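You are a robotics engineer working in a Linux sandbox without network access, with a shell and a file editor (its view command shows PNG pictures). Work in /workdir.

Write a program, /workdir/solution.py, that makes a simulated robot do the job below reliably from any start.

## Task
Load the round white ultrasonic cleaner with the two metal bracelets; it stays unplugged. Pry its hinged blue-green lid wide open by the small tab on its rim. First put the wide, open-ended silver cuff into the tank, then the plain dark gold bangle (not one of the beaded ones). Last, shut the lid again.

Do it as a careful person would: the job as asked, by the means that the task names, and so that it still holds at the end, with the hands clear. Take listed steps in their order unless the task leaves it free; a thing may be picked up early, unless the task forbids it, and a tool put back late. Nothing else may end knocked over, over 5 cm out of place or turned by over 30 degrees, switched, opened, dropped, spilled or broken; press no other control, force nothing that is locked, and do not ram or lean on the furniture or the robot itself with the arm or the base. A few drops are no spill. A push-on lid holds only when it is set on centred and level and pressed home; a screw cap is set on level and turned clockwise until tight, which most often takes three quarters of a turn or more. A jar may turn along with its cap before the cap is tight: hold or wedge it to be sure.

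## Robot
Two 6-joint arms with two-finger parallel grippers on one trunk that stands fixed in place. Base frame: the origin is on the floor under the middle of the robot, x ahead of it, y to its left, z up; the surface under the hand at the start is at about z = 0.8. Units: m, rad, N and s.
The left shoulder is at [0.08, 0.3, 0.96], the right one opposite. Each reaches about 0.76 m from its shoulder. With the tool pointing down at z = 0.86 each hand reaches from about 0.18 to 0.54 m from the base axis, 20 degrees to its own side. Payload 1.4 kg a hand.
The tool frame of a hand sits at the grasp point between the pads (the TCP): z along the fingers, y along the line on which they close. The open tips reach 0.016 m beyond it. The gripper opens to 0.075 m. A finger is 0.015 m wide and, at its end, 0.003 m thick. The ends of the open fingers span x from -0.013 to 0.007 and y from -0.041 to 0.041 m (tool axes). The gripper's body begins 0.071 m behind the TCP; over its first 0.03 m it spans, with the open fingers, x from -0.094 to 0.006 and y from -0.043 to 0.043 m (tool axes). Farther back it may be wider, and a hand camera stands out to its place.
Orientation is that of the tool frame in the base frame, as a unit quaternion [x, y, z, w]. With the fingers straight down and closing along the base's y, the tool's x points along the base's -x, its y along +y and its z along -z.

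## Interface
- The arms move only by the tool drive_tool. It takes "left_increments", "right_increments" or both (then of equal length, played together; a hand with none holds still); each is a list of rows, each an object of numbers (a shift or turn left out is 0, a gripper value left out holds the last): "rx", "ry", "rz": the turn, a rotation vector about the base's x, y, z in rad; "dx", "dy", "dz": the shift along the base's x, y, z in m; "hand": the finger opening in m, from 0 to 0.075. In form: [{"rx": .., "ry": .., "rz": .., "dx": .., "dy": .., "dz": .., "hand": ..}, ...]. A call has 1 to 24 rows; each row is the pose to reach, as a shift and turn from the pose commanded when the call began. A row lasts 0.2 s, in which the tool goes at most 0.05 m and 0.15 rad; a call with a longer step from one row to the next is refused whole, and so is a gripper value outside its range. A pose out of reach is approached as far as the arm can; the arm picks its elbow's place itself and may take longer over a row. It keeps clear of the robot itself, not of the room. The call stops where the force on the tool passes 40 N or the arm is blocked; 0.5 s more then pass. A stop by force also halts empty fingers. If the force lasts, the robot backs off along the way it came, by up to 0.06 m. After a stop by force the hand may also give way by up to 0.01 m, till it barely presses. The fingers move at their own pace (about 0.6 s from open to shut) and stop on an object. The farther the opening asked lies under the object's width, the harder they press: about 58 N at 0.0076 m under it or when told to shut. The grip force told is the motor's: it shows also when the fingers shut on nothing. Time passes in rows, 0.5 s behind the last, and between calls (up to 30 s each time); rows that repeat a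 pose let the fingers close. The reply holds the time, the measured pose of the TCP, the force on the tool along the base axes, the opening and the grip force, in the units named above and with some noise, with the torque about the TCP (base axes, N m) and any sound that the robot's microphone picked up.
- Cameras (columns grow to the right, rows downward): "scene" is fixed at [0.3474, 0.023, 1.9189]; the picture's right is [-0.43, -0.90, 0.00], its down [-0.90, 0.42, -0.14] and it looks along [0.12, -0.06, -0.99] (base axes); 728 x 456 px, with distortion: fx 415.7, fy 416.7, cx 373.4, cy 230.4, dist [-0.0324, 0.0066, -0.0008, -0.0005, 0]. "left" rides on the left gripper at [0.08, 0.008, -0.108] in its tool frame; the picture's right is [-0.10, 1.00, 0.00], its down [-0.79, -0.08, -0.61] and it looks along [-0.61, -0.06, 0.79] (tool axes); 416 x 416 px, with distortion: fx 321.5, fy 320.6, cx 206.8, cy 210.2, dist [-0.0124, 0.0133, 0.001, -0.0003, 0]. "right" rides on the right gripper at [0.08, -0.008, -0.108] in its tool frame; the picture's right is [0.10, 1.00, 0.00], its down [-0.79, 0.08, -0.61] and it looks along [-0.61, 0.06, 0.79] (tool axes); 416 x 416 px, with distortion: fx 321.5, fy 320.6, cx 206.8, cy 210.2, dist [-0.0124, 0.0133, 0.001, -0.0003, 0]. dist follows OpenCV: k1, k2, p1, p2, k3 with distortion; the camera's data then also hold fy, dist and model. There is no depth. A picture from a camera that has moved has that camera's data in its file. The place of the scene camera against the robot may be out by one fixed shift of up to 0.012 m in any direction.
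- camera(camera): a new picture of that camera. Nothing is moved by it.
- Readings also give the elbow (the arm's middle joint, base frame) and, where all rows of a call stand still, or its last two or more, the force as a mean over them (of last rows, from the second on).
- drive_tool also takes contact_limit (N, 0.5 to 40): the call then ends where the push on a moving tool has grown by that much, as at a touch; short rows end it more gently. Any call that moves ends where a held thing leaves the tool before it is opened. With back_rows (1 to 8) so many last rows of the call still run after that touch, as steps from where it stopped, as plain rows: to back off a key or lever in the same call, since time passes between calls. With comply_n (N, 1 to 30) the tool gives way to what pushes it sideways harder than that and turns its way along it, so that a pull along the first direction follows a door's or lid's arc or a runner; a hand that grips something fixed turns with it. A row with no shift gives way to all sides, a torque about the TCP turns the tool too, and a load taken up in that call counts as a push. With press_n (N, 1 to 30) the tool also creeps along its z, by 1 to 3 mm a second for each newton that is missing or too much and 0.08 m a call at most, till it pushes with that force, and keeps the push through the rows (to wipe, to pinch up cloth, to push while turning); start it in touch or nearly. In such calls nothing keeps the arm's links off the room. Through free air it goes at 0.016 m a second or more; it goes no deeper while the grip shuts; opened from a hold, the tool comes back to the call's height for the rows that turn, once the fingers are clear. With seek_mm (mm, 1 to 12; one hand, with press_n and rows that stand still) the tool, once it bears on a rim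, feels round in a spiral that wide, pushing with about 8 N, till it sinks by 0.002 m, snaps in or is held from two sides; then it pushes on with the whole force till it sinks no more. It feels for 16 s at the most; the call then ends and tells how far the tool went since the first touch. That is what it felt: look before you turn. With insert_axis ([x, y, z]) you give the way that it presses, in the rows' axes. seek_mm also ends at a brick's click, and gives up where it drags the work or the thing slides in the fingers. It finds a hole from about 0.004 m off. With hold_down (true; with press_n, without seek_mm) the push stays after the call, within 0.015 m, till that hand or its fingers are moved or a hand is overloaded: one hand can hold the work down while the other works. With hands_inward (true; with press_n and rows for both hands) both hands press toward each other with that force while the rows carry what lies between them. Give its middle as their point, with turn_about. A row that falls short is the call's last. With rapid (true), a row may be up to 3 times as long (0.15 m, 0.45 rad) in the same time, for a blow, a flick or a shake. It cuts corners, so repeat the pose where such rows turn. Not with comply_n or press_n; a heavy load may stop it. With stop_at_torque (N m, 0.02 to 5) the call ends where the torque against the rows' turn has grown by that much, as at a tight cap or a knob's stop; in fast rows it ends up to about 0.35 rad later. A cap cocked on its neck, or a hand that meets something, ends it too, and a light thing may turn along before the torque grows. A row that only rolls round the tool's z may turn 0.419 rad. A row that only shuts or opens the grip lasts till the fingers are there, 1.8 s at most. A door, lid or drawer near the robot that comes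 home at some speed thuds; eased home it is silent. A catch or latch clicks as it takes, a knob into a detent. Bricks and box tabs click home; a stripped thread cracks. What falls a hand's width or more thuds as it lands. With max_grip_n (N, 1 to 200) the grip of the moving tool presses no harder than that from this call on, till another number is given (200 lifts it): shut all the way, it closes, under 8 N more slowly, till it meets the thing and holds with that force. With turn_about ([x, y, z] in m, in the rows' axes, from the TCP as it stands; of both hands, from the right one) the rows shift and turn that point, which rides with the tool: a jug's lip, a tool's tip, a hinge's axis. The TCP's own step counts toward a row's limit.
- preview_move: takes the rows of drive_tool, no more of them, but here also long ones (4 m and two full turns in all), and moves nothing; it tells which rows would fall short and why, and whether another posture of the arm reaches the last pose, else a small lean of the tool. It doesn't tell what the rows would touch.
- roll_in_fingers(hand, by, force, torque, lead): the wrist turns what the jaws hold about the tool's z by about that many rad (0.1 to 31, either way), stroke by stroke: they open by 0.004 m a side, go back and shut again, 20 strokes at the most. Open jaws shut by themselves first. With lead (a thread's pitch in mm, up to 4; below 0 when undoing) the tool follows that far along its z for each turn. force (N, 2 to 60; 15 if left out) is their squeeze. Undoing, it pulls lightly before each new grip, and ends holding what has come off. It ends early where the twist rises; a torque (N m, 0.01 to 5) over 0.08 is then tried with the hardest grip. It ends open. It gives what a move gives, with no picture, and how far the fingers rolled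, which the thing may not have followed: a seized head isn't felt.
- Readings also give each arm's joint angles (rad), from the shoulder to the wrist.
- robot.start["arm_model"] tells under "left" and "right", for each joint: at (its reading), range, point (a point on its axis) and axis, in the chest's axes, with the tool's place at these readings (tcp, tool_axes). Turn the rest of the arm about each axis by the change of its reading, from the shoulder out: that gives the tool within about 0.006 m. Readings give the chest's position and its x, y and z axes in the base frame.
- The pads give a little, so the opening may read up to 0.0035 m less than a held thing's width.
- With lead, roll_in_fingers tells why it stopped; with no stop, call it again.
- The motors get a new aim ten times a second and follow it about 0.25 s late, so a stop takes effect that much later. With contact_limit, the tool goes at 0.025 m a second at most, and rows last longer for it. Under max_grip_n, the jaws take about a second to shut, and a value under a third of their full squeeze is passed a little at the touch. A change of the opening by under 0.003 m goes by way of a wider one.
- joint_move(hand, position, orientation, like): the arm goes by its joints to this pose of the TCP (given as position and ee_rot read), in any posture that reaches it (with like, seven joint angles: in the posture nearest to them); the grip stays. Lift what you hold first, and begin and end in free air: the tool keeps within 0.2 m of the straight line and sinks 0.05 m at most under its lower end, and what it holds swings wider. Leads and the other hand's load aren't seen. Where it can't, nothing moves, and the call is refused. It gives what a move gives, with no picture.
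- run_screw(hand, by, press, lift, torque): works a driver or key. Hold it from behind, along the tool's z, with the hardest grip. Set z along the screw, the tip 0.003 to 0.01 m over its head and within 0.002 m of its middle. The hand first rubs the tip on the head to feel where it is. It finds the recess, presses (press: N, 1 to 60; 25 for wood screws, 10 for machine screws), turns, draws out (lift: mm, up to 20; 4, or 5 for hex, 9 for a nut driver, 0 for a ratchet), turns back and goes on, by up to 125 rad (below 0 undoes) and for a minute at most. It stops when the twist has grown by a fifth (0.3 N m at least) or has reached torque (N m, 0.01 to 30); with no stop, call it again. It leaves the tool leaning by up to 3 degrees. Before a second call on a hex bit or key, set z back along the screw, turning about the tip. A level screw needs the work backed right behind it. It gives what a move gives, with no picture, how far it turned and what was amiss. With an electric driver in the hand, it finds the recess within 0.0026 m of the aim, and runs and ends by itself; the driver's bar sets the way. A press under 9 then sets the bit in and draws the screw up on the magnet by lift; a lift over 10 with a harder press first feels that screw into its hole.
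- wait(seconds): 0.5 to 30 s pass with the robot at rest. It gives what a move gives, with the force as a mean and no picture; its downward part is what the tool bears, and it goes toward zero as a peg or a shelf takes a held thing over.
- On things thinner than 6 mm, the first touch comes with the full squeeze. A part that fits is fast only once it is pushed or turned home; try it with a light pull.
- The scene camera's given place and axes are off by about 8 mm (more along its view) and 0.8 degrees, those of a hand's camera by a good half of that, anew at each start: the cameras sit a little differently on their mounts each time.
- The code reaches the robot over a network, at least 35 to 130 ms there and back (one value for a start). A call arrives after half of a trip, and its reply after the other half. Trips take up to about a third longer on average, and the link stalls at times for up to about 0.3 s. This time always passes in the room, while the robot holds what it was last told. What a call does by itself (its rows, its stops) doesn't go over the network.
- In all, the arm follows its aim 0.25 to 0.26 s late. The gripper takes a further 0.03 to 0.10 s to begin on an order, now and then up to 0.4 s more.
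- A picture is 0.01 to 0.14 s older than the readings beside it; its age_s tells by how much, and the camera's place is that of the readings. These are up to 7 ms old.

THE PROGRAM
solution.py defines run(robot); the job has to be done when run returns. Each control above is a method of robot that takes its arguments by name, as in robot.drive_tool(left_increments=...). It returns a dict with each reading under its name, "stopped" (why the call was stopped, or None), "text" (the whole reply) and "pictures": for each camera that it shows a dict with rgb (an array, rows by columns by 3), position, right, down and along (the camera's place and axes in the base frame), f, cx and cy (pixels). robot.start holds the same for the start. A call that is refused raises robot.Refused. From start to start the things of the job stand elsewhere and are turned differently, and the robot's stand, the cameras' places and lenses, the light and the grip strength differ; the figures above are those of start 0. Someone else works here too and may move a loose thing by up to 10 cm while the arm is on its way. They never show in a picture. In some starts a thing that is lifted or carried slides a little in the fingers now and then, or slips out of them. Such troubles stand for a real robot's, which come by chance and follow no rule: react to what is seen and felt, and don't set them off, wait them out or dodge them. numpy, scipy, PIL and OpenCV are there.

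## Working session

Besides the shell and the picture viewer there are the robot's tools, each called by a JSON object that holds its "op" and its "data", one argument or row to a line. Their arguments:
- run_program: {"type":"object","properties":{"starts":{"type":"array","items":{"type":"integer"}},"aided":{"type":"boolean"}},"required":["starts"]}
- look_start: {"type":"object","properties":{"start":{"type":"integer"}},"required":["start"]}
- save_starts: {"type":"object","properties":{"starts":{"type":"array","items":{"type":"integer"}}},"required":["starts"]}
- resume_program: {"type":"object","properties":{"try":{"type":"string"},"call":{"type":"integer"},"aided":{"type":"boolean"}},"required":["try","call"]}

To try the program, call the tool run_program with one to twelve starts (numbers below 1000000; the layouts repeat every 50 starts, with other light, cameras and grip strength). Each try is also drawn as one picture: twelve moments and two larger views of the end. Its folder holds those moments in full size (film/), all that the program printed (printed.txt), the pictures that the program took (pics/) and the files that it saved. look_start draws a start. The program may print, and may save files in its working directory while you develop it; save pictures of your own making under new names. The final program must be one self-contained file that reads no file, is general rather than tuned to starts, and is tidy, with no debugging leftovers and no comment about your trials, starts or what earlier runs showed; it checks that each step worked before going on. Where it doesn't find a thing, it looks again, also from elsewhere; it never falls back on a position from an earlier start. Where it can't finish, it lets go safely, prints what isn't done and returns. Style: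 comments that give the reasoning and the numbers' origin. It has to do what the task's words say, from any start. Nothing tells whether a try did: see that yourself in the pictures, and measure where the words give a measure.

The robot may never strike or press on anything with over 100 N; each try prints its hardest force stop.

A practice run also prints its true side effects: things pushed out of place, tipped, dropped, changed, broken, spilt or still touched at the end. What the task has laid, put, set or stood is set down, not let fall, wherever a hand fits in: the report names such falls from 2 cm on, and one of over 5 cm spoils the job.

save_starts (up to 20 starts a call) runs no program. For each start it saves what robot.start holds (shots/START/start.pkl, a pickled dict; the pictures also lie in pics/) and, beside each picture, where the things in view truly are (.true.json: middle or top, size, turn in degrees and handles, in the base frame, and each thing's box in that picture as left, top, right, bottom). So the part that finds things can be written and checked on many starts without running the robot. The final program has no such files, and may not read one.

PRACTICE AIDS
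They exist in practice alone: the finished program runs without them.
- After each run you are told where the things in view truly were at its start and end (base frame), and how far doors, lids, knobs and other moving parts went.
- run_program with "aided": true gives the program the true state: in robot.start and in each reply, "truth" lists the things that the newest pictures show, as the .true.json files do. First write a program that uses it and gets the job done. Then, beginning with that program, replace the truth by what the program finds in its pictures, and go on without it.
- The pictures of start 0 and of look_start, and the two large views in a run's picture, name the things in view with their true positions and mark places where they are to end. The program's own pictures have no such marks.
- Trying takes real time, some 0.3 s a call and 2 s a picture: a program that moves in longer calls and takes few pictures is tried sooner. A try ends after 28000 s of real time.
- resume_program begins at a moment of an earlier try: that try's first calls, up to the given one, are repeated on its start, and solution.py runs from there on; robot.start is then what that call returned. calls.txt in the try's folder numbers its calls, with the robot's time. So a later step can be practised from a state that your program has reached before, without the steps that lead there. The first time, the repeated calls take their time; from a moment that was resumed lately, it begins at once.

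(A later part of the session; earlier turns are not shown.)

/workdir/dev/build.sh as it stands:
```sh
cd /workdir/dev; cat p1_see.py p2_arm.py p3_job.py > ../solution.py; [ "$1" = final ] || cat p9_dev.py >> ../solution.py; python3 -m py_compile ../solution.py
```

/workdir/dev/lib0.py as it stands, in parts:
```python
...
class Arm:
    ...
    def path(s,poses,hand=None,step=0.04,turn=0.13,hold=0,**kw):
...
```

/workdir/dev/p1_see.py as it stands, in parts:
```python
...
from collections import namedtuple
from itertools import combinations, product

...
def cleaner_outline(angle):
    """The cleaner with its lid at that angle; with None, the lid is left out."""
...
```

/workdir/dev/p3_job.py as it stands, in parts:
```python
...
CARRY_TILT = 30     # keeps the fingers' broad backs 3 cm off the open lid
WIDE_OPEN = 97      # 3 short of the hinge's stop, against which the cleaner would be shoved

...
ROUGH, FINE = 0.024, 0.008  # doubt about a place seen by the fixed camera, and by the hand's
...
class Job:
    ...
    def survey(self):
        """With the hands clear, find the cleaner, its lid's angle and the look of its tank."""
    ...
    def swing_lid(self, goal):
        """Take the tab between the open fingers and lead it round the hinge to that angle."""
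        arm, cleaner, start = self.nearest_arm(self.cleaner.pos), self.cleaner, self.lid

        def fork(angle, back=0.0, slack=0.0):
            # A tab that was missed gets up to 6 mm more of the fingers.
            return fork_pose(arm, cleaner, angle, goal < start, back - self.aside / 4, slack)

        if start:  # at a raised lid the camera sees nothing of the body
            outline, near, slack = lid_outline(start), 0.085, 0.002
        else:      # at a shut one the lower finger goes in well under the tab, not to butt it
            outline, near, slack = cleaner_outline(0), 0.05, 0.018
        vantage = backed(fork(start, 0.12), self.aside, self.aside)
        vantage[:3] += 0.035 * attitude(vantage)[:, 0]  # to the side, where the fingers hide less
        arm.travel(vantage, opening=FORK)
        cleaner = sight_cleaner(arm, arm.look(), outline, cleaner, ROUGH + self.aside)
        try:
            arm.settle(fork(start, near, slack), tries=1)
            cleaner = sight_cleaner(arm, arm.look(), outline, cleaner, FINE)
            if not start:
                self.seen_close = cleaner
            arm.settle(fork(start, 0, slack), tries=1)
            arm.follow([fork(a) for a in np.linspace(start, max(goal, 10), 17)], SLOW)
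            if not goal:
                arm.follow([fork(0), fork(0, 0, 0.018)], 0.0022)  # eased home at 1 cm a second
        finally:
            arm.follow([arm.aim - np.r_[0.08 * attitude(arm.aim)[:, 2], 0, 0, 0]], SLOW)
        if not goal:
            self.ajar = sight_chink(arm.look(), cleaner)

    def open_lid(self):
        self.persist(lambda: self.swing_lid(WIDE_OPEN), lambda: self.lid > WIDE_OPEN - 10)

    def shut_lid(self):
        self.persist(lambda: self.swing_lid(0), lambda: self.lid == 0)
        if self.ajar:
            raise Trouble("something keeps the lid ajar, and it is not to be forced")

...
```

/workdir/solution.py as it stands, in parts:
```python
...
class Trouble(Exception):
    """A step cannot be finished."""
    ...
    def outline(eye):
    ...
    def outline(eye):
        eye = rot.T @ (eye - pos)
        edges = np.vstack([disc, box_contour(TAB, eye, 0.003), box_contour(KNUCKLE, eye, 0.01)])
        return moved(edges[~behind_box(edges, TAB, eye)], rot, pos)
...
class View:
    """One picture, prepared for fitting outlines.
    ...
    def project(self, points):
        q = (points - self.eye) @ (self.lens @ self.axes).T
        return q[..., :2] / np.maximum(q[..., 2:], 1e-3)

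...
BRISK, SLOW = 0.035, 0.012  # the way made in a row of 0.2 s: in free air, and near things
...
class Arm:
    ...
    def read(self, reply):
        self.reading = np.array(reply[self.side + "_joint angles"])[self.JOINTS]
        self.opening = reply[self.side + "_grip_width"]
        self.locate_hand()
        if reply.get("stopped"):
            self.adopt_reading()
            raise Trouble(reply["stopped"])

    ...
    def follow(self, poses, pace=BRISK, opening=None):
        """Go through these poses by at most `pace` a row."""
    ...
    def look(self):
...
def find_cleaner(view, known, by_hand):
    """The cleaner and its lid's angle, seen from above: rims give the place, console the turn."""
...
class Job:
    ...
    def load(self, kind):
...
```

```bash
cd /workdir/dev; cat > tanks.py <<'EOF'
"""Per run: tank crop of every scene picture (centre given by the program's own finder on the first one) + the bench at the start and end."""
import sys, glob, json, numpy as np, cv2
sys.path.insert(0, '/workdir')
import solution as S
from PIL import Image
rows = []
for d in sorted(sum((glob.glob(f'/workdir/runs/{a}') for a in sys.argv[1:]), [])):
    fs = sorted(glob.glob(d + '/pics/*_scene.png'))[1:]
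    vs = []
    for f in fs:
        p = json.load(open(f[:-3] + 'json')); p['rgb'] = np.array(Image.open(f).convert('RGB')); p.setdefault('f', p.get('fx'))
        vs.append(S.View(p, zoom=2))
    fit, _ = S.find_cleaner(vs[0], None, False)
    def crop(v, c, r, w, h):
        u = v.project(c); k = v.lens[0, 0] / ((c - v.eye) @ v.axes[2]) * r / (h / 2)
        return cv2.warpAffine(v.rgb, np.array([[k, 0, u[0] - k * w / 2], [0, k, u[1] - k * h / 2]]), (w, h), flags=cv2.INTER_CUBIC | cv2.WARP_INVERSE_MAP)
    t = [crop(v, fit.pos * [1, 0, 1] - [.03, 0, 0], .26, 320, 200) for v in (vs[0], vs[-1])]
    t += [(255 * (crop(v, fit.pos + [0, 0, .1], .085, 200, 200) / 255) ** .7).astype('u1') for v in vs[-4:]]
    r = np.hstack(t); cv2.putText(r, d.split('start')[1] + f' n{len(vs)}', (3, 22), 0, .7, (255, 0, 0), 2); rows.append(r)
Image.fromarray(np.vstack(rows)).save('/tmp/m.png')
EOF
python3 tanks.py '034_*'
```

```text
(no output)
```

View /tmp/m.png

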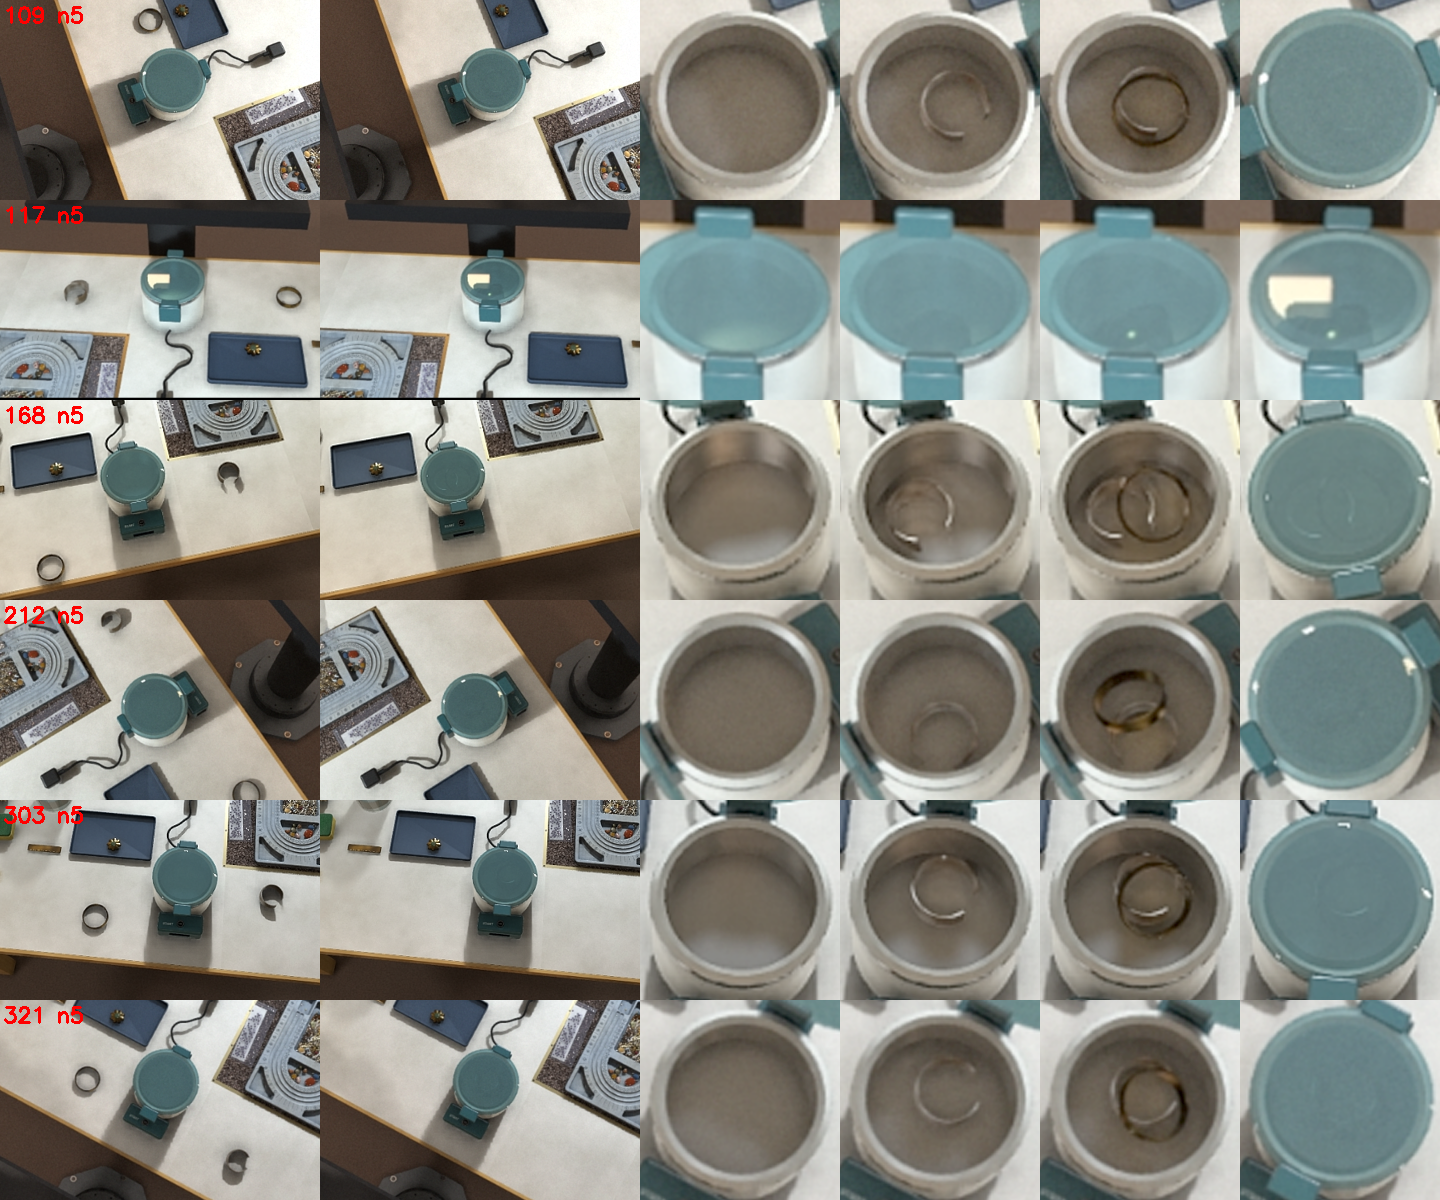

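```bash
cd /workdir/dev; cat hook_drop.py; cat > hook_fail.py <<'EOF'


# practice only: the cuff's first two aims over the tank "fail" (-> laid back, taken again); the bangle's first one (-> aimed again)
_sc = sight_cleaner
_K = [0]
def sight_cleaner(arm, view, outline, guess, spread):
    if 'mouth' in outline.__qualname__:
        _K[0] += 1
        if _K[0] in (1, 2, 4): raise Trouble('injected')
    return _sc(arm, view, outline, guess, spread)
EOF
sh build.sh; cat hook_fail.py >> ../solution.py
```

```text
_carry = Job.carry_in
_dropped = set()
def _drop(self, arm, kind, held):
    if kind in _dropped: return _carry(self, arm, kind, held)
    _dropped.add(kind)
    hover = backed(tank_pose(arm, kind, held, self.cleaner, RIM_Z + 0.04), 0.012)
    lifted = backed(arm.aim, up=hover[2] - arm.aim[2])
    u = (abs(arm.tip[0]) * 1e5) % 1
    print('drop', kind.name[0], round(u, 2), end=' ')
    arm.follow([lifted, lifted + u * (hover - lifted)], 0.03)
    arm.grip(0.02)
    raise Trouble('dropped')
Job.carry_in = _drop
```

{"op": "run_program", "data": {
  "starts": [403,417,422],
  "aided": true
}}

```text
start 403: the program ran to its end; ended at 209 s after 113 calls; force stops 0; side effects: none; picture: runs/035_start403/film.png
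truly, at the start (base frame, m): cleaner lid middle [0.609, -0.05, 0.916], turned to -0.0 degrees (shut 0.0, open 100.0); silver cuff middle [0.616, -0.274, 0.812], turned -128.0 degrees; gold bangle middle [0.52, 0.165, 0.806], turned -30.0 degrees; cleaner start key middle [0.509, -0.05, 0.854], slid to -0.0 (shut 0.0, open 0.002); plain brass bar middle [0.695, 0.33, 0.803], turned -90.0 degrees; ultrasonic cleaner middle [0.593, -0.05, 0.855], turned -90.0 degrees; flower brooch middle [0.722, 0.145, 0.81], turned -90.0 degrees; sponge middle [0.74, 0.47, 0.816]; repair tray middle [0.75, 0.15, 0.807], turned -90.0 degrees; flower glass bead middle [0.794, -0.346, 0.808], turned 18.0 degrees; flat oval glass bead middle [0.805, -0.375, 0.807], turned -38.0 degrees; bronze coin bead middle [0.814, -0.335, 0.806], turned -115.0 degrees; faceted crystal bead middle [0.821, -0.379, 0.809], turned -100.0 degrees
truly, at the end (base frame, m): cleaner lid middle [0.611, -0.05, 0.916], turned to -0.0 degrees (shut 0.0, open 100.0); silver cuff middle [0.639, -0.057, 0.867], turned -101.0 degrees; gold bangle middle [0.621, -0.061, 0.873], turned -29.0 degrees
truly, parts that move: cleaner lid turns from 0 (shut) to 100 (open) degrees: -0 at the start, -0 to 95 on the way, -0 at the end; cleaner start key slides from 0 (shut) to 2 (open) mm: -0 at the start, -0 to -0 on the way, -0 at the end
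L0 L94 Aiming again: injected.
Looking again: injected.
L94 t0.010 L94 t0.127 Aiming again: injected.
L94 t0.347 !! 107 ['heard: thud']
L0 Both bracelets are in the tank and the lid is shut.

start 417: the program ran to its end; ended at 204 s after 110 calls; force stops 0; side effects: none; picture: runs/035_start417/film.png
truly, at the start (base frame, m): cleaner lid middle [0.509, 0.05, 0.916], turned to -0.0 degrees (shut 0.0, open 100.0); silver cuff middle [0.475, -0.205, 0.812], turned -21.0 degrees; gold bangle middle [0.454, 0.345, 0.806], turned -43.0 degrees; flower brooch middle [0.622, 0.245, 0.81], turned -90.0 degrees; plain brass bar middle [0.595, 0.43, 0.803], turned -90.0 degrees; repair tray middle [0.65, 0.25, 0.807], turned -90.0 degrees; ultrasonic cleaner middle [0.493, 0.05, 0.855], turned -90.0 degrees; head pin middle [0.689, -0.25, 0.814], turned 100.0 degrees; flower glass bead middle [0.694, -0.246, 0.808], turned 18.0 degrees; foil glass bead middle [0.697, -0.232, 0.809], turned -98.0 degrees; flat oval glass bead middle [0.705, -0.275, 0.807], turned -38.0 degrees; heart bead middle [0.706, -0.219, 0.806], turned -82.0 degrees; bronze coin bead middle [0.714, -0.235, 0.806], turned -115.0 degrees; ultrasonic cleaner cord middle [0.671, 0.067, 0.818]; sponge middle [0.64, 0.57, 0.816]; bead board middle [0.77, -0.25, 0.808], turned -90.0 degrees
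truly, at the end (base frame, m): cleaner lid middle [0.509, 0.05, 0.916], turned to -0.0 degrees (shut 0.0, open 100.0); plain brass bar middle [0.595, 0.43, 0.803], turned -90.0 degrees
truly, parts that move: cleaner lid turns from 0 (shut) to 100 (open) degrees: -0 at the start, -0 to 95 on the way, -0 at the end; cleaner start key slides from 0 (shut) to 2 (open) mm: -0 at the start, -0 to -0 on the way, -0 at the end; bead box lid turns from 0 (shut) to 180 (open) degrees: 180 at the start, 180 to 180 on the way, 180 at the end; glue remover spray trigger turns from 0 (shut) to 20 (open) degrees: -0 at the start, -0 to -0 on the way, -0 at the end
L0 L94 Aiming again: injected.
Looking again: injected.
L94 t0.006 L94 t0.013 Aiming again: injected.
L94 t0.022 L0 Both bracelets are in the tank and the lid is shut.

start 422: the program ran to its end; ended at 224 s after 119 calls; force stops 0; side effects: none; picture: runs/035_start422/film.png
truly, at the start (base frame, m): cleaner lid middle [0.559, 0.0, 0.916], turned to -0.0 degrees (shut 0.0, open 100.0); silver cuff middle [0.584, -0.239, 0.812], turned 106.0 degrees; gold bangle middle [0.557, 0.279, 0.806], turned 4.0 degrees; plain brass bar middle [0.645, 0.38, 0.803], turned -90.0 degrees; flower brooch middle [0.672, 0.195, 0.81], turned -90.0 degrees; cleaner start key middle [0.459, 0.0, 0.854], slid to -0.0 (shut 0.0, open 0.002); repair tray middle [0.7, 0.2, 0.807], turned -90.0 degrees; ultrasonic cleaner middle [0.543, 0.0, 0.855], turned -90.0 degrees; flower glass bead middle [0.744, -0.296, 0.808], turned 18.0 degrees; foil glass bead middle [0.747, -0.282, 0.809], turned -98.0 degrees; flat oval glass bead middle [0.755, -0.325, 0.807], turned -38.0 degrees; heart bead middle [0.756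, -0.269, 0.806], turned -82.0 degrees; sponge middle [0.69, 0.52, 0.816]; bronze coin bead middle [0.764, -0.285, 0.806], turned -115.0 degrees; small heart bead middle [0.767, -0.299, 0.809], turned -20.0 degrees; faceted crystal bead middle [0.771, -0.329, 0.809], turned -100.0 degrees
truly, at the end (base frame, m): cleaner lid middle [0.559, 0.0, 0.916], turned to -0.0 degrees (shut 0.0, open 100.0)
truly, parts that move: cleaner lid turns from 0 (shut) to 100 (open) degrees: -0 at the start, -0 to 95 on the way, -0 at the end; cleaner start key slides from 0 (shut) to 2 (open) mm: -0 at the start, -0 to -0 on the way, -0 at the end
L0 L95 Aiming again: injected.
Looking again: injected.
L95 t0.012 L95 t0.067 Looking again: the gold bangle is not where it was seen.
L95 Aiming again: injected.
L95 t0.307 L0 Both bracelets are in the tank and the lid is shut.
```

```bash
cd /workdir/dev; sh build.sh final; python3 audit.py '035_*'; tail -32 ../runs/035_start403/trace.txt | cut -c1-230; grep -n 'u\[' ../runs/035_start403/trace.txt | cut -c1-220; echo; grep -l thud ../runs/0{2[5-9],3}*/trace.txt | wc -l; ls ../runs/0{2[5-9],3}*/trace.txt | wc -l
```

```text
403 [28 -7 67] [ 10 -11  73] mv2 sG3/1/t3 sR1/-2/t4 sG2/1/t3 sR0/-4/t9 gG3/7/t13 gR3/-22/t27 dz -8.0 c0.89 b0.9 m1.09 l1.21 r-0.3,1.3 l-1.4,-0.6
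417 [18  1 67] [10 -6 78] mv0 sG2/2/t6 sR1/-3/t6 sG1/2/t5 sR0/-3/t7 gG6/5/t8 gR4/-11/t7 dz -6.0 c0.8 b0.97 m1.06 l1.1 l0.4,1.7 r3.1,-0.4
422 [ 4 14 67] [ 4 -3 78] mv0 sG5/1/t3 sR0/-2/t4 sG1/3/t6 sR1/-2/t5 gG3/1/t1 gR6/-10/t6 dz -7.0 c0.85 b0.78 m1.19 l1.21 l1.6,2.2 r5.1,2.5
l aim [ 0.618 -0.026  0.969] [-33.  55.   0.] err [-1. -2. -6.] w 0.0136  | lid 94.8   g[0.619, -0.061, 0.873]-29.0/24
l aim [0.2  0.5  0.97] [55.  0.  0.] err [ 3. -0. -1.] w 0.0136  | lid 94.8   
   cam 95 scene  | lid 94.8   
   survey 94 0.9800909057198663 [ 0.60980889 -0.05527438  0.8       ]
   tank 0.3472217
r aim [ 0.635 -0.133  1.07 ] [45. 76. -8.] err [ 0. -2.  0.] w 0.0502  | lid 94.8   
   rest [ 0. -1.  0.]
   cam 98 right  | lid 94.8   
   FIT 35 lid 1.23 [ 1.7  8.1 -0.3] [-0.6  1.3  0.3]
   learn r [ 0.   0.1 -0.1 -0.4 -0.3  1.4] [ 0.6168 -0.0441  0.8018] -0.6 1.23
r aim [ 0.667 -0.088  1.097] [46. 76. -8.] err [-1. -2.  1.] w 0.0502  | lid 94.8   
   rest [-1. -2.  2.]
   rest [-1. -2.  2.]
   cam 101 right  | lid 94.8   
   FIT 36 lid 1.21 [-1.4  0.7  0.8] [-0.3  0.4  0.4]
   learn r [ 0.   0.1 -0.1 -0.3 -0.3  1.3] [ 0.6178 -0.0418  0.8018] -0.2 1.21
r aim [ 0.725 -0.025  1.078] [46. 83. -2.] err [ 0. -2.  3.] w 0.0502  | lid 94.8   
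   rest [ 0. -2.  3.]
r aim [ 0.725 -0.024  1.076] [46. 83. -2.] err [ 2. -3.  3.] w 0.0502  | lid 95.0   
r aim [ 0.541 -0.041  0.966] [ 24.  76. -86.] err [-0. -2. -2.] w 0.0502  | lid 10.4   
   !! 107 ['heard: thud']
r aim [ 0.538 -0.039  0.918] [ 22.  76. -90.] err [-2. -1. -2.] w 0.0502  | lid -0.0 u[0.595, -0.049, 0.855]-90.0/0 s[0.639, -0.057, 0.867]-101.0/0 g[0.621, -0.061, 0.873]-29.0/24
r aim [ 0.466 -0.068  0.937] [ 22.  76. -90.] err [-1. -0. -2.] w 0.0502  | lid -0.0   
   rest [-1. -0. -2.]
   cam 110 right  | lid -0.0   
   FIT 37 cleaner 0.92 [ -9.3 -10.1   1.9] [ 1.2 -0.2 -2.4]
   FIT 38 cleaner 0.69 [-10.2 -12.    3. ] [ 0.7 -0.2 -2.8]
   FIT 39 cleaner 0.75 [-8.4 -9.2  1.4] [ 0.9 -0.4 -2.4]
   FIT 40 cleaner 0.6 [ -8.9 -11.9   4. ] [ 0.3 -1.2 -3. ]
r aim [ 0.2  -0.5   0.97] [-55.   0.   0.] err [-1. -2. -0.] w 0.0502  | lid -0.0   
   cam 113 scene  | lid -0.0   
   survey 0 0.9230717543512432 [ 0.61246634 -0.05516838  0.8       ]
3:l aim [0.2  0.5  0.97] [55.  0.  0.] err [-3.  1. -0.] w 0.0751  | lid -0.0 u[0.593, -0.05, 0.855]-90.0/0 s[0.616, -0.274, 0.812]-128.0/0 g[0.52, 0.165, 0.806]-30.0/0
169:r aim [ 0.538 -0.039  0.918] [ 22.  76. -90.] err [-2. -1. -2.] w 0.0502  | lid -0.0 u[0.595, -0.049, 0.855]-90.0/0 s[0.639, -0.057, 0.867]-101.0/0 g[0.621, -0.061, 0.873]-29.0/24

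17
44
```

```bash
cd /workdir/runs; for f in 0{2,3}*/trace.txt; do grep -A1 thud $f | grep aim | sed "s|^|$(dirname $f) |" | cut -c1-120; done; for r in 020 021 022 023 024 025 026 027 028 029 030 031 032 033 035; do echo -n "$r:$(ls -d ${r}_* 2>/dev/null | wc -l) "; done
```

```text
020_start27 r aim [ 0.483 -0.048  0.917] [ 23.  76. -90.] err [-2. -1. -3.] w 0.0506  | lid -0.0   
020_start28 r aim [0.486 0.003 0.918] [ 23.  76. -90.] err [-0. -1. -1.] w 0.0503  | lid -0.0   
020_start29 r aim [ 0.471 -0.074  0.938] [ 23.  76. -90.] err [ 1. -0. -1.] w 0.0503  | lid -0.0   
020_start4 r aim [0.483 0.001 0.918] [ 23.  76. -90.] err [-1. -0. -2.] w 0.0504  | lid -0.0   g[0.564, -0.011, 0.873]78
021_start62 l aim [ 0.535 -0.005  0.918] [-23.  76.  90.] err [ 0.  1. -0.] w 0.0498  | lid -0.0   
027_start52 l aim [0.429 0.042 0.916] [-22.  76.  90.] err [-1.  1. -4.] w 0.05  | lid -0.0   
028_start168 r aim [ 0.2  -0.5   0.97] [-55.   0.   0.] err [ 0.  0. -6.] w 0.0  | lid 94.0  s[0.574, -0.123, 0.812]-178
028_start212 l aim [0.475 0.027 0.94 ] [-23.  76.  90.] err [ 0. -0. -1.] w 0.05  | lid -0.0  s[0.619, 0.017, 0.867]59.0
029_start100 r aim [ 0.569 -0.215  0.961] [12. 31.  0.] err [-3.  1. -5.] w 0.0196  | lid 95.0  s[0.535, -0.154, 0.826]2
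029_start101 r aim [ 0.481 -0.15   0.959] [15. 30.  0.] err [-3. -0. -0.] w 0.0199  | lid 95.5  s[0.499, -0.201, 0.816]8
029_start102 r aim [ 0.442 -0.019  0.959] [30. 35.  0.] err [-1. -1. -2.] w 0.02  | lid 93.2  s[0.412, -0.043, 0.815]-90
029_start102 l aim [0.399 0.198 0.953] [-21.  30.   0.] err [ 0.  2. -2.] w 0.0205  | lid 93.2   g[0.379, 0.155, 0.812]-
029_start103 r aim [ 0.605 -0.137  0.966] [14. 37.  0.] err [-0.  0. -3.] w 0.0197  | lid 95.0  s[0.62, -0.172, 0.815]-1
029_start103 r aim [ 0.467 -0.067  0.938] [ 22.  76. -90.] err [ 0. -1. -1.] w 0.0503  | lid -0.0  s[0.621, -0.033, 0.86
029_start105 l aim [0.573 0.085 0.961] [-25.  39.   0.] err [-1. -0. -0.] w 0.0204  | lid 95.3   g[0.548, 0.075, 0.808]1
029_start105 r aim [ 0.482 -0.045  0.917] [ 23.  76. -90.] err [-1.  0. -2.] w 0.0498  | lid -0.0   
029_start106 r aim [ 0.565 -0.147  0.965] [18. 40.  0.] err [-4. -3. -4.] w 0.0196  | lid 94.9  s[0.599, -0.114, 0.82]-1
029_start106 l aim [0.617 0.138 0.962] [-19.  41.   0.] err [-2. -2. -6.] w 0.0199  | lid 95.0   g[0.607, 0.106, 0.813]1
029_start106 l aim [ 0.533 -0.003  0.917] [-23.  76.  90.] err [-0.  1. -1.] w 0.05  | lid -0.0   g[0.618, -0.014, 0.873
030_start116 l aim [ 0.431 -0.009  0.916] [-21.  76.  90.] err [-1.  1. -3.] w 0.0497  | lid -0.0   
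030_start119 r aim [ 0.53  -0.05   0.916] [ 24.  76. -90.] err [-1. -1. -3.] w 0.0505  | lid -0.0   
032_start317 l aim [0.435 0.046 0.918] [-23.  76.  90.] err [-1.  1. -3.] w 0.0505  | lid -0.0   
032_start617 l aim [0.434 0.045 0.917] [-22.  76.  90.] err [-1.  1. -2.] w 0.0496  | lid -0.0   
032_start717 l aim [0.433 0.044 0.916] [-22.  76.  90.] err [-1.  2. -2.] w 0.0502  | lid -0.0   
033_start116 l aim [ 0.432 -0.011  0.916] [-21.  76.  90.] err [-0.  1. -1.] w 0.05  | lid -0.0   
033_start116 l aim [ 0.434 -0.01   0.934] [-21.  76.  90.] err [-1.  2. -5.] w 0.05  | lid -0.0   
033_start119 r aim [ 0.532 -0.051  0.917] [ 24.  76. -90.] err [-1. -1. -2.] w 0.0499  | lid -0.0   
035_start403 r aim [ 0.538 -0.039  0.918] [ 22.  76. -90.] err [-2. -1. -2.] w 0.0502  | lid -0.0 u[0.595, -0.049, 0.855
020:10 021:6 022:2 023:6 024:0 025:0 026:0 027:3 028:8 029:8 030:12 031:0 032:6 033:4 035:3 
```

```bash
cd /workdir/runs; for d in 020_start29 028_start212 029_start103; do echo $d; grep -B2 -A1 thud $d/trace.txt | tail -4 | cut -c1-110; done; for d in 033_start*; do echo $d; tail -32 $d/trace.txt | grep -v FIT | cut -c1-100 | head -24; done; diff 033_start116/solution.py 032_start317/solution.py | head -30
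```

```text
020_start29
r aim [ 0.545 -0.045  0.966] [ 26.  76. -86.] err [ 0. -2. -4.] w 0.0504  | lid 10.1   
r aim [ 0.542 -0.044  0.918] [ 23.  76. -90.] err [ 4.  0. 19.] w 0.0501  | lid 2.2   
   !! 82 ['heard: thud']
r aim [ 0.471 -0.074  0.938] [ 23.  76. -90.] err [ 1. -0. -1.] w 0.0503  | lid -0.0   
028_start212
l aim [ 0.548 -0.002  0.968] [-26.  76.  86.] err [-1.  0. -2.] w 0.05  | lid 11.0   
l aim [ 0.546 -0.003  0.92 ] [-23.  76.  90.] err [ 2. -0. 19.] w 0.0498  | lid 2.4   
   !! 87 ['heard: thud']
l aim [0.475 0.027 0.94 ] [-23.  76.  90.] err [ 0. -0. -1.] w 0.05  | lid -0.0  s[0.619, 0.017, 0.867]59.0/0 
029_start103
r aim [ 0.542 -0.04   0.966] [ 24.  76. -86.] err [-1. -2. -3.] w 0.0503  | lid 10.1   
r aim [ 0.539 -0.038  0.919] [ 22.  76. -90.] err [ 4.  0. 20.] w 0.0502  | lid 2.3   
   !! 115 ['heard: thud']
r aim [ 0.467 -0.067  0.938] [ 22.  76. -90.] err [ 0. -1. -1.] w 0.0503  | lid -0.0  s[0.621, -0.033, 0.867]-
033_start116
l aim [0.567 0.039 1.094] [-46.  76.   8.] err [-1.  1. -1.] w 0.05  | lid 93.5   
   rest [-0.  1. -0.]
   rest [-0.  1. -0.]
   cam 87 left  | lid 93.5   
   learn l [ 0.   0.3  0.1 -2.9 -0.2  4.6] [ 0.5134 -0.0073  0.7995] 0.7 1.23
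l aim [ 0.621 -0.022  1.074] [-46.  76.   8.] err [-2. -0.  1.] w 0.05  | lid 93.5   
   rest [-2. -1.  1.]
l aim [ 0.436 -0.009  0.963] [-24.  76.  86.] err [-1.  1. -5.] w 0.05  | lid 9.1   
l aim [ 0.436 -0.009  0.96 ] [-24.  76.  86.] err [-0.  2. -4.] w 0.05  | lid 7.9   
l aim [ 0.436 -0.009  0.956] [-23.  76.  87.] err [-0.  1. -2.] w 0.05  | lid 7.2   
l aim [ 0.436 -0.01   0.952] [-23.  76.  87.] err [-1.  2. -5.] w 0.05  | lid 5.3   
l aim [ 0.435 -0.01   0.949] [-23.  76.  88.] err [-1.  2. -4.] w 0.05  | lid 4.4   
l aim [ 0.435 -0.01   0.945] [-22.  76.  88.] err [-1.  1. -3.] w 0.05  | lid 3.8   
l aim [ 0.435 -0.01   0.941] [-22.  76.  89.] err [-1.  2. -5.] w 0.05  | lid 1.8   
l aim [ 0.434 -0.01   0.937] [-22.  76.  89.] err [-1.  1. -3.] w 0.05  | lid 1.2   
   !! 99 ['heard: thud']
l aim [ 0.434 -0.01   0.934] [-21.  76.  90.] err [-1.  2. -5.] w 0.05  | lid -0.0   
l aim [ 0.434 -0.01   0.929] [-21.  76.  90.] err [-1.  1. -4.] w 0.05  | lid -0.0   
l aim [ 0.434 -0.01   0.925] [-21.  76.  90.] err [-0.  1. -2.] w 0.05  | lid -0.0   
l aim [ 0.434 -0.01   0.92 ] [-21.  76.  90.] err [-1.  0. -2.] w 0.05  | lid -0.0   
l aim [ 0.434 -0.01   0.916] [-21.  76.  90.] err [-0.  1. -2.] w 0.05  | lid -0.0   
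l aim [0.362 0.018 0.935] [-21.  76.  90.] err [-1. -0. -0.] w 0.05  | lid -0.0   
   rest [-1.  0. -1.]
   cam 106 left  | lid -0.0   
033_start119
r aim [ 0.666 -0.094  1.095] [49. 76. -5.] err [-1. -1.  2.] w 0.0499  | lid 96.2   
   rest [-1. -1.  2.]
   rest [-1. -1.  2.]
   cam 88 right  | lid 96.2   
   learn r [ 0.   0.2  0.1  1.3 -0.  -0.6] [ 0.6114 -0.0495  0.8013] 2.0 1.19
r aim [ 0.724 -0.028  1.077] [49. 82. -0.] err [-1. -1.  4.] w 0.0499  | lid 96.2   
   rest [-1. -1.  3.]
r aim [ 0.724 -0.028  1.075] [49. 82. -0.] err [-0. -1. -4.] w 0.0499  | lid 96.2   
r aim [ 0.534 -0.051  0.965] [ 27.  76. -86.] err [-1. -1. -5.] w 0.0499  | lid 9.6   
r aim [ 0.534 -0.051  0.961] [ 26.  76. -86.] err [-1. -2. -4.] w 0.0499  | lid 8.5   
r aim [ 0.534 -0.051  0.958] [ 26.  76. -87.] err [-1. -1. -3.] w 0.0499  | lid 7.3   
r aim [ 0.533 -0.051  0.954] [ 26.  76. -87.] err [-1. -2. -6.] w 0.0499  | lid 5.8   
r aim [ 0.533 -0.051  0.95 ] [ 25.  76. -88.] err [-2. -2. -6.] w 0.0499  | lid 4.7   
r aim [ 0.533 -0.051  0.947] [ 25.  76. -88.] err [-2. -2. -5.] w 0.0499  | lid 3.5   
r aim [ 0.533 -0.05   0.943] [ 25.  76. -89.] err [-1. -2. -5.] w 0.0499  | lid 2.5   
r aim [ 0.532 -0.05   0.939] [ 24.  76. -89.] err [-1. -2. -5.] w 0.0499  | lid 1.1   
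r aim [ 0.532 -0.05   0.936] [ 24.  76. -90.] err [-1. -2. -5.] w 0.0499  | lid 0.0   
r aim [ 0.532 -0.05   0.931] [ 24.  76. -90.] err [-1. -1. -1.] w 0.0499  | lid -0.0   
r aim [ 0.532 -0.05   0.927] [ 24.  76. -90.] err [-1. -2. -2.] w 0.0499  | lid -0.0   
r aim [ 0.532 -0.05   0.922] [ 24.  76. -90.] err [-1. -1. -1.] w 0.0499  | lid -0.0   
r aim [ 0.532 -0.05   0.918] [ 24.  76. -90.] err [-1. -1. -2.] w 0.0499  | lid -0.0   
r aim [ 0.461 -0.082  0.937] [ 24.  76. -90.] err [-1. -0. -4.] w 0.0499  | lid -0.0   
   rest [-0. -1. -4.]
   cam 108 right  | lid -0.0   
033_start617
   learn l [ 0.   0.4  0.   0.4 -0.1  1.4] [0.5152 0.0485 0.8001] -0.2 1.23
l aim [0.566 0.092 1.095] [-47.  76.   8.] err [ 1.  1. -2.] w 0.05  | lid 94.5   
   rest [ 1.  1. -1.]
   rest [ 1.  1. -1.]
   cam 87 left  | lid 94.5   
   learn l [ 0.   0.4  0.   0.3 -0.2  1.5] [0.5161 0.047  0.8005] -0.5 1.2
l aim [0.623 0.03  1.075] [-47.  76.   8.] err [-1. -1.  1.] w 0.05  | lid 94.5   
   rest [-1. -1.  2.]
l aim [0.439 0.047 0.964] [-25.  76.  86.] err [-1.  0. -5.] w 0.05  | lid 8.7   
l aim [0.439 0.047 0.961] [-25.  76.  86.] err [-1.  1. -4.] w 0.05  | lid 8.1   
l aim [0.438 0.046 0.957] [-24.  76.  87.] err [-1.  1. -4.] w 0.05  | lid 6.6   
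l aim [0.438 0.046 0.953] [-24.  76.  87.] err [-1.  1. -4.] w 0.05  | lid 5.6   
l aim [0.438 0.046 0.95 ] [-24.  76.  88.] err [-1.  1. -4.] w 0.05  | lid 4.4   
l aim [0.438 0.046 0.946] [-23.  76.  88.] err [-1.  1. -4.] w 0.05  | lid 3.3   
l aim [0.437 0.046 0.942] [-23.  76.  89.] err [-1.  1. -5.] w 0.05  | lid 2.1   
l aim [0.437 0.045 0.938] [-23.  76.  89.] err [-1.  2. -5.] w 0.05  | lid 0.8   
l aim [0.437 0.045 0.935] [-22.  76.  90.] err [-1.  2. -4.] w 0.05  | lid -0.0   
l aim [0.437 0.045 0.93 ] [-22.  76.  90.] err [-1.  0. -4.] w 0.05  | lid -0.0   
l aim [0.437 0.045 0.926] [-22.  76.  90.] err [-2.  1. -4.] w 0.05  | lid -0.0   
l aim [0.437 0.045 0.921] [-22.  76.  90.] err [-1.  0. -3.] w 0.05  | lid -0.0   
l aim [0.437 0.045 0.917] [-22.  76.  90.] err [-1.  1. -3.] w 0.05  | lid -0.0   
l aim [0.365 0.075 0.936] [-22.  76.  90.] err [ 0.  0. -1.] w 0.05  | lid -0.0   
   rest [-0.  1. -1.]
   cam 106 left  | lid -0.0   
033_start717
   learn l [ 0.   0.5  0.1  0.7 -0.1  1.8] [0.5163 0.0479 0.7993] -0.1 1.21
l aim [0.567 0.091 1.094] [-47.  76.   8.] err [ 0. -0.  0.] w 0.0499  | lid 93.7   
   rest [ 0. -0.  1.]
   rest [ 0. -0.  1.]
   cam 87 left  | lid 93.7   
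   learn l [ 0.   0.5  0.1  0.5 -0.2  2.1] [0.5154 0.0453 0.7997] -0.1 1.2
l aim [0.623 0.029 1.074] [-47.  76.   8.] err [0. 1. 1.] w 0.0499  | lid 94.1   
   rest [0. 1. 1.]
l aim [0.438 0.045 0.963] [-25.  76.  86.] err [-0.  1. -3.] w 0.0499  | lid 9.5   
l aim [0.438 0.044 0.96 ] [-24.  76.  86.] err [-0.  1. -4.] w 0.0499  | lid 8.2   
l aim [0.438 0.044 0.956] [-24.  76.  87.] err [-1.  1. -4.] w 0.0499  | lid 6.9   
l aim [0.437 0.044 0.952] [-24.  76.  87.] err [-1.  1. -4.] w 0.0499  | lid 6.1   
l aim [0.437 0.044 0.949] [-23.  76.  88.] err [-0.  1. -3.] w 0.0499  | lid 4.9   
l aim [0.437 0.044 0.945] [-23.  76.  88.] err [-0.  2. -4.] w 0.0499  | lid 3.5   
l aim [0.437 0.044 0.941] [-23.  76.  89.] err [-0.  1. -3.] w 0.0499  | lid 2.4   
l aim [0.436 0.043 0.938] [-22.  76.  89.] err [-1.  1. -4.] w 0.0499  | lid 1.2   
l aim [0.436 0.043 0.934] [-22.  76.  90.] err [-1.  2. -4.] w 0.0499  | lid -0.0   
l aim [0.436 0.043 0.929] [-22.  76.  90.] err [-1.  2. -2.] w 0.0499  | lid -0.0   
l aim [0.436 0.043 0.925] [-22.  76.  90.] err [-1.  1. -1.] w 0.0499  | lid -0.0   
l aim [0.436 0.043 0.92 ] [-22.  76.  90.] err [-1.  1. -2.] w 0.0499  | lid -0.0   
l aim [0.436 0.043 0.916] [-22.  76.  90.] err [-0.  2. -2.] w 0.0499  | lid -0.0   
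l aim [0.364 0.072 0.935] [-22.  76.  90.] err [0. 0. 0.] w 0.0499  | lid -0.0   
   rest [0. 0. 0.]
   cam 106 left  | lid -0.0   
678,680d677
<     # The lid's own outline makes up half the score, as it alone tells its states apart.
<     found = [(Fit((score + view.score(lid_outline(angle), rot, pos)) / 2, rot, pos), angle)
<              for (score, rot, pos), angle in found]
917c914
<             if fit.score > (0.8 if by_hand else 0.55):  # between true fits and other round things
---
>             if fit.score > (0.75 if by_hand else 0.5):  # other round things stay 0.1 below that
1138,1151d1134
< _f = Arm.follow
< _V = [0]
< def _fol(self, poses, pace=0.035, opening=None):
<     if pace != 0.0022 or _V[0] == 0: return _f(self, poses, pace, opening)
<     if _V[0] == 1: return _f(self, poses, 0.001, opening)
<     a = self.aim.copy(); print('[', _T['cleaner lid']['now'], end=' ')
<     for p in list(np.linspace(a, poses[0], 9)[1:]) + list(np.linspace(poses[0], poses[1], 5)[1:]):
<         _f(self, [p], pace); print(_T['cleaner lid']['now'], end=' ')
<     print(']')
< Arm.follow = _fol
< def _run(robot):
<     job = Job(robot); job.survey()
<     for _V[0] in range(3):
<         print('V', _V[0], end=' '); job.open_lid(); job.shut_lid()
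```

```bash
cd /workdir/dev; cat > t26.py <<'EOF'
import pickle,glob,re,numpy as np
from scipy.spatial.transform import Rotation as R
np.set_printoptions(precision=0,suppress=True)
D=[]
for f in sorted(glob.glob('/workdir/runs/0[23]*/log.pkl')):
    if f.split('/')[3][:3] in ('033','024','025','026'): continue
    L=pickle.load(open(f,'rb')); lows=[]
    for i,(n,k,r) in enumerate(L):
        if n!='drive_tool': continue
        h=[s for s in ('left','right') if s+'_increments' in k][0]
        M=R.from_quat(r[h+'_ee_rot']).as_matrix(); p=np.array(r[h+'_position'])+M[:,2]*.016
        if abs(M[2,1])>.9 and p[2]<.95: lows.append((i,h,p,r))
    a=[l for l in lows if l[0]<25]; b=[l for l in lows if l[0]>len(L)-12]
    if not a or not b: continue
    a=max(a,key=lambda l:l[2][0]); b=max(b,key=lambda l:l[2][0])
    th=[i-b[0] for i,(n,k,r) in enumerate(L) if i>b[0]-3 and 'thud' in r['text']]
    D.append(((b[2]-a[2])[0]*1000,f.split('/')[3].replace('_start','/'),a[1][0]+b[1][0],round(a[2][0],2),(b[2]-a[2])*1000,np.array(b[3][b[1]+'_force']),th))
for d in sorted(D,key=lambda d:d[0]): print(*d[1:])
EOF
python3 t26.py
```

```text
030/115 rl 0.43 [-23.  -2.  34.] [ 1. -0.  3.] []
027/69 rr 0.53 [-11.  -0.  -0.] [ 0. -1.  3.] []
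030/112 rr 0.53 [-3. -3. -2.] [ 1. -0.  2.] []
030/109 ll 0.49 [-2. -4. -4.] [0. 0. 1.] []
030/119 rr 0.53 [-2. -4. -2.] [-0.  0.  2.] [0]
021/79 rr 0.54 [-1.  4. -1.] [ 2. -1.  2.] []
029/101 ll 0.42 [-1. -3. -3.] [-1.  1.  3.] []
020/22 ll 0.48 [-0. -0. -2.] [ 1. -0.  3.] []
021/73 ll 0.52 [-0.  2. -0.] [0. 1. 2.] []
029/105 rr 0.49 [ 0.  2. -0.] [-0.  1.  3.] [0]
020/21 rr 0.42 [ 0.  0. -3.] [ 1. -0.  2.] []
020/26 rr 0.47 [ 1. -2. -2.] [-0. -1.  4.] []
035/422 ll 0.47 [ 3.  3. -1.] [ 1. -0.  2.] []
030/118 ll 0.52 [ 3. -2. -4.] [ 0. -0.  2.] []
020/27 rr 0.49 [ 4. -2. 44.] [1. 0. 2.] [1]
020/24 rr 0.52 [ 4. -4. -1.] [-2. -1.  5.] []
028/153 rr 0.53 [ 4.  8. -5.] [-1. -1.  2.] []
030/108 rr 0.44 [ 4. -1. 43.] [ 1. -1.  1.] []
028/171 ll 0.45 [ 5. -4. 44.] [1. 0. 3.] []
028/227 rr 0.49 [ 5. -4. 45.] [2. 1. 0.] []
032/317 ll 0.43 [ 5. -4. -3.] [0. 0. 3.] [0]
030/116 ll 0.44 [  5. -14.  -1.] [1. 0. 2.] [0]
029/106 ll 0.53 [ 5. -0. -4.] [ 0. -0.  2.] [0]
021/22 ll 0.47 [ 5. -5. -2.] [-1. -0.  3.] []
032/717 ll 0.43 [ 6. -9. -2.] [0. 2. 3.] [0]
030/111 ll 0.52 [ 6. -3. -0.] [-2.  3.  3.] []
020/28 rr 0.48 [ 6.  2. -4.] [-0. -1.  2.] [0]
028/221 ll 0.44 [ 7. -5. 40.] [ 1. -0.  2.] []
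021/23 ll 0.52 [ 7. -1. -3.] [1. 1. 3.] []
030/110 ll 0.42 [7. 1. 0.] [ 0. -0.  3.] []
020/23 ll 0.52 [ 7. -3. -1.] [ 1. -0.  4.] []
030/114 rr 0.47 [ 8.  1. -2.] [1. 0. 2.] []
032/617 ll 0.42 [ 9. -6. -2.] [ 0. -0.  3.] [0]
020/25 rr 0.52 [ 9. 11. -5.] [0. 0. 2.] []
029/102 ll 0.43 [ 9. -9. -3.] [0. 1. 3.] []
030/113 ll 0.48 [ 9.  2. -0.] [ 0. -1.  1.] []
035/403 rr 0.53 [10. 10. -2.] [-1. -1.  3.] [0]
032/117 ll 0.42 [10. -6. -1.] [ 1. -0.  2.] []
028/168 ll 0.52 [10. -8. -6.] [ 1. -0.  1.] []
028/206 ll 0.53 [10. -4. -0.] [-0.  1.  1.] []
032/917 ll 0.43 [10. -4. -1.] [0. 1. 2.] []
035/417 ll 0.42 [ 11. -10.  -2.] [1. 0. 3.] []
032/167 ll 0.42 [11. -5. -1.] [-0. -0.  3.] []
028/61 rl 0.51 [ 13. -10. -14.] [0. 1. 4.] []
029/103 rr 0.53 [16. 13. 18.] [-1. -1.  4.] [1]
020/29 rr 0.54 [17.  5. 20.] [-2. -1.  5.] [1]
021/56 lr 0.53 [17.  2. 33.] [-1. -2.  2.] []
021/62 rl 0.53 [19. -3. 31.] [-2.  3.  2.] [1]
028/212 ll 0.54 [20. -2. 18.] [-2.  1.  5.] [1]
020/4 lr 0.46 [ 32.   8. -44.] [-1. -0.  2.] [0]
```

```bash
cd /workdir/dev; cp p3_job.py /tmp/p3_keep.py; python3 - <<'EOF'
s=open('p3_job.py').read()
a='''            arm.follow([fork(a) for a in np.linspace(start, max(goal, 10), 17)], SLOW)
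            if not goal:
'''
b='''            arm.follow([fork(a) for a in np.linspace(start, max(goal, NEARLY_SHUT), 17)], SLOW)
            if not goal:
                # Half an arc from the last look, the finger may be deep enough to land on the rim.
                with suppress(Trouble):
                    outline = cleaner_outline(NEARLY_SHUT)
                    cleaner = sight_cleaner(arm, arm.look(), outline, cleaner, 1.5 * FINE)
                arm.follow([fork(NEARLY_SHUT)], SLOW)
'''
assert a in s
s=s.replace(a,b)
a='''WIDE_OPEN = 97 '''
s=s.replace(a,'''NEARLY_SHUT = 10    # the finger under the tab is still 3 cm over the rim
'''+a)
open('p3_job.py','w').write(s)
s=open('p1_see.py').read()
s=s.replace('from itertools','from contextlib import suppress\nfrom itertools')
open('p1_see.py','w').write(s)
EOF
cat > hook_lid.py <<'EOF'


def _run(robot):
    job = Job(robot); job.survey()
    for _ in range(3):
        job.open_lid(); job.shut_lid()
EOF
sh build.sh; cat hook_lid.py >> ../solution.py
```

```text
(no output)
```

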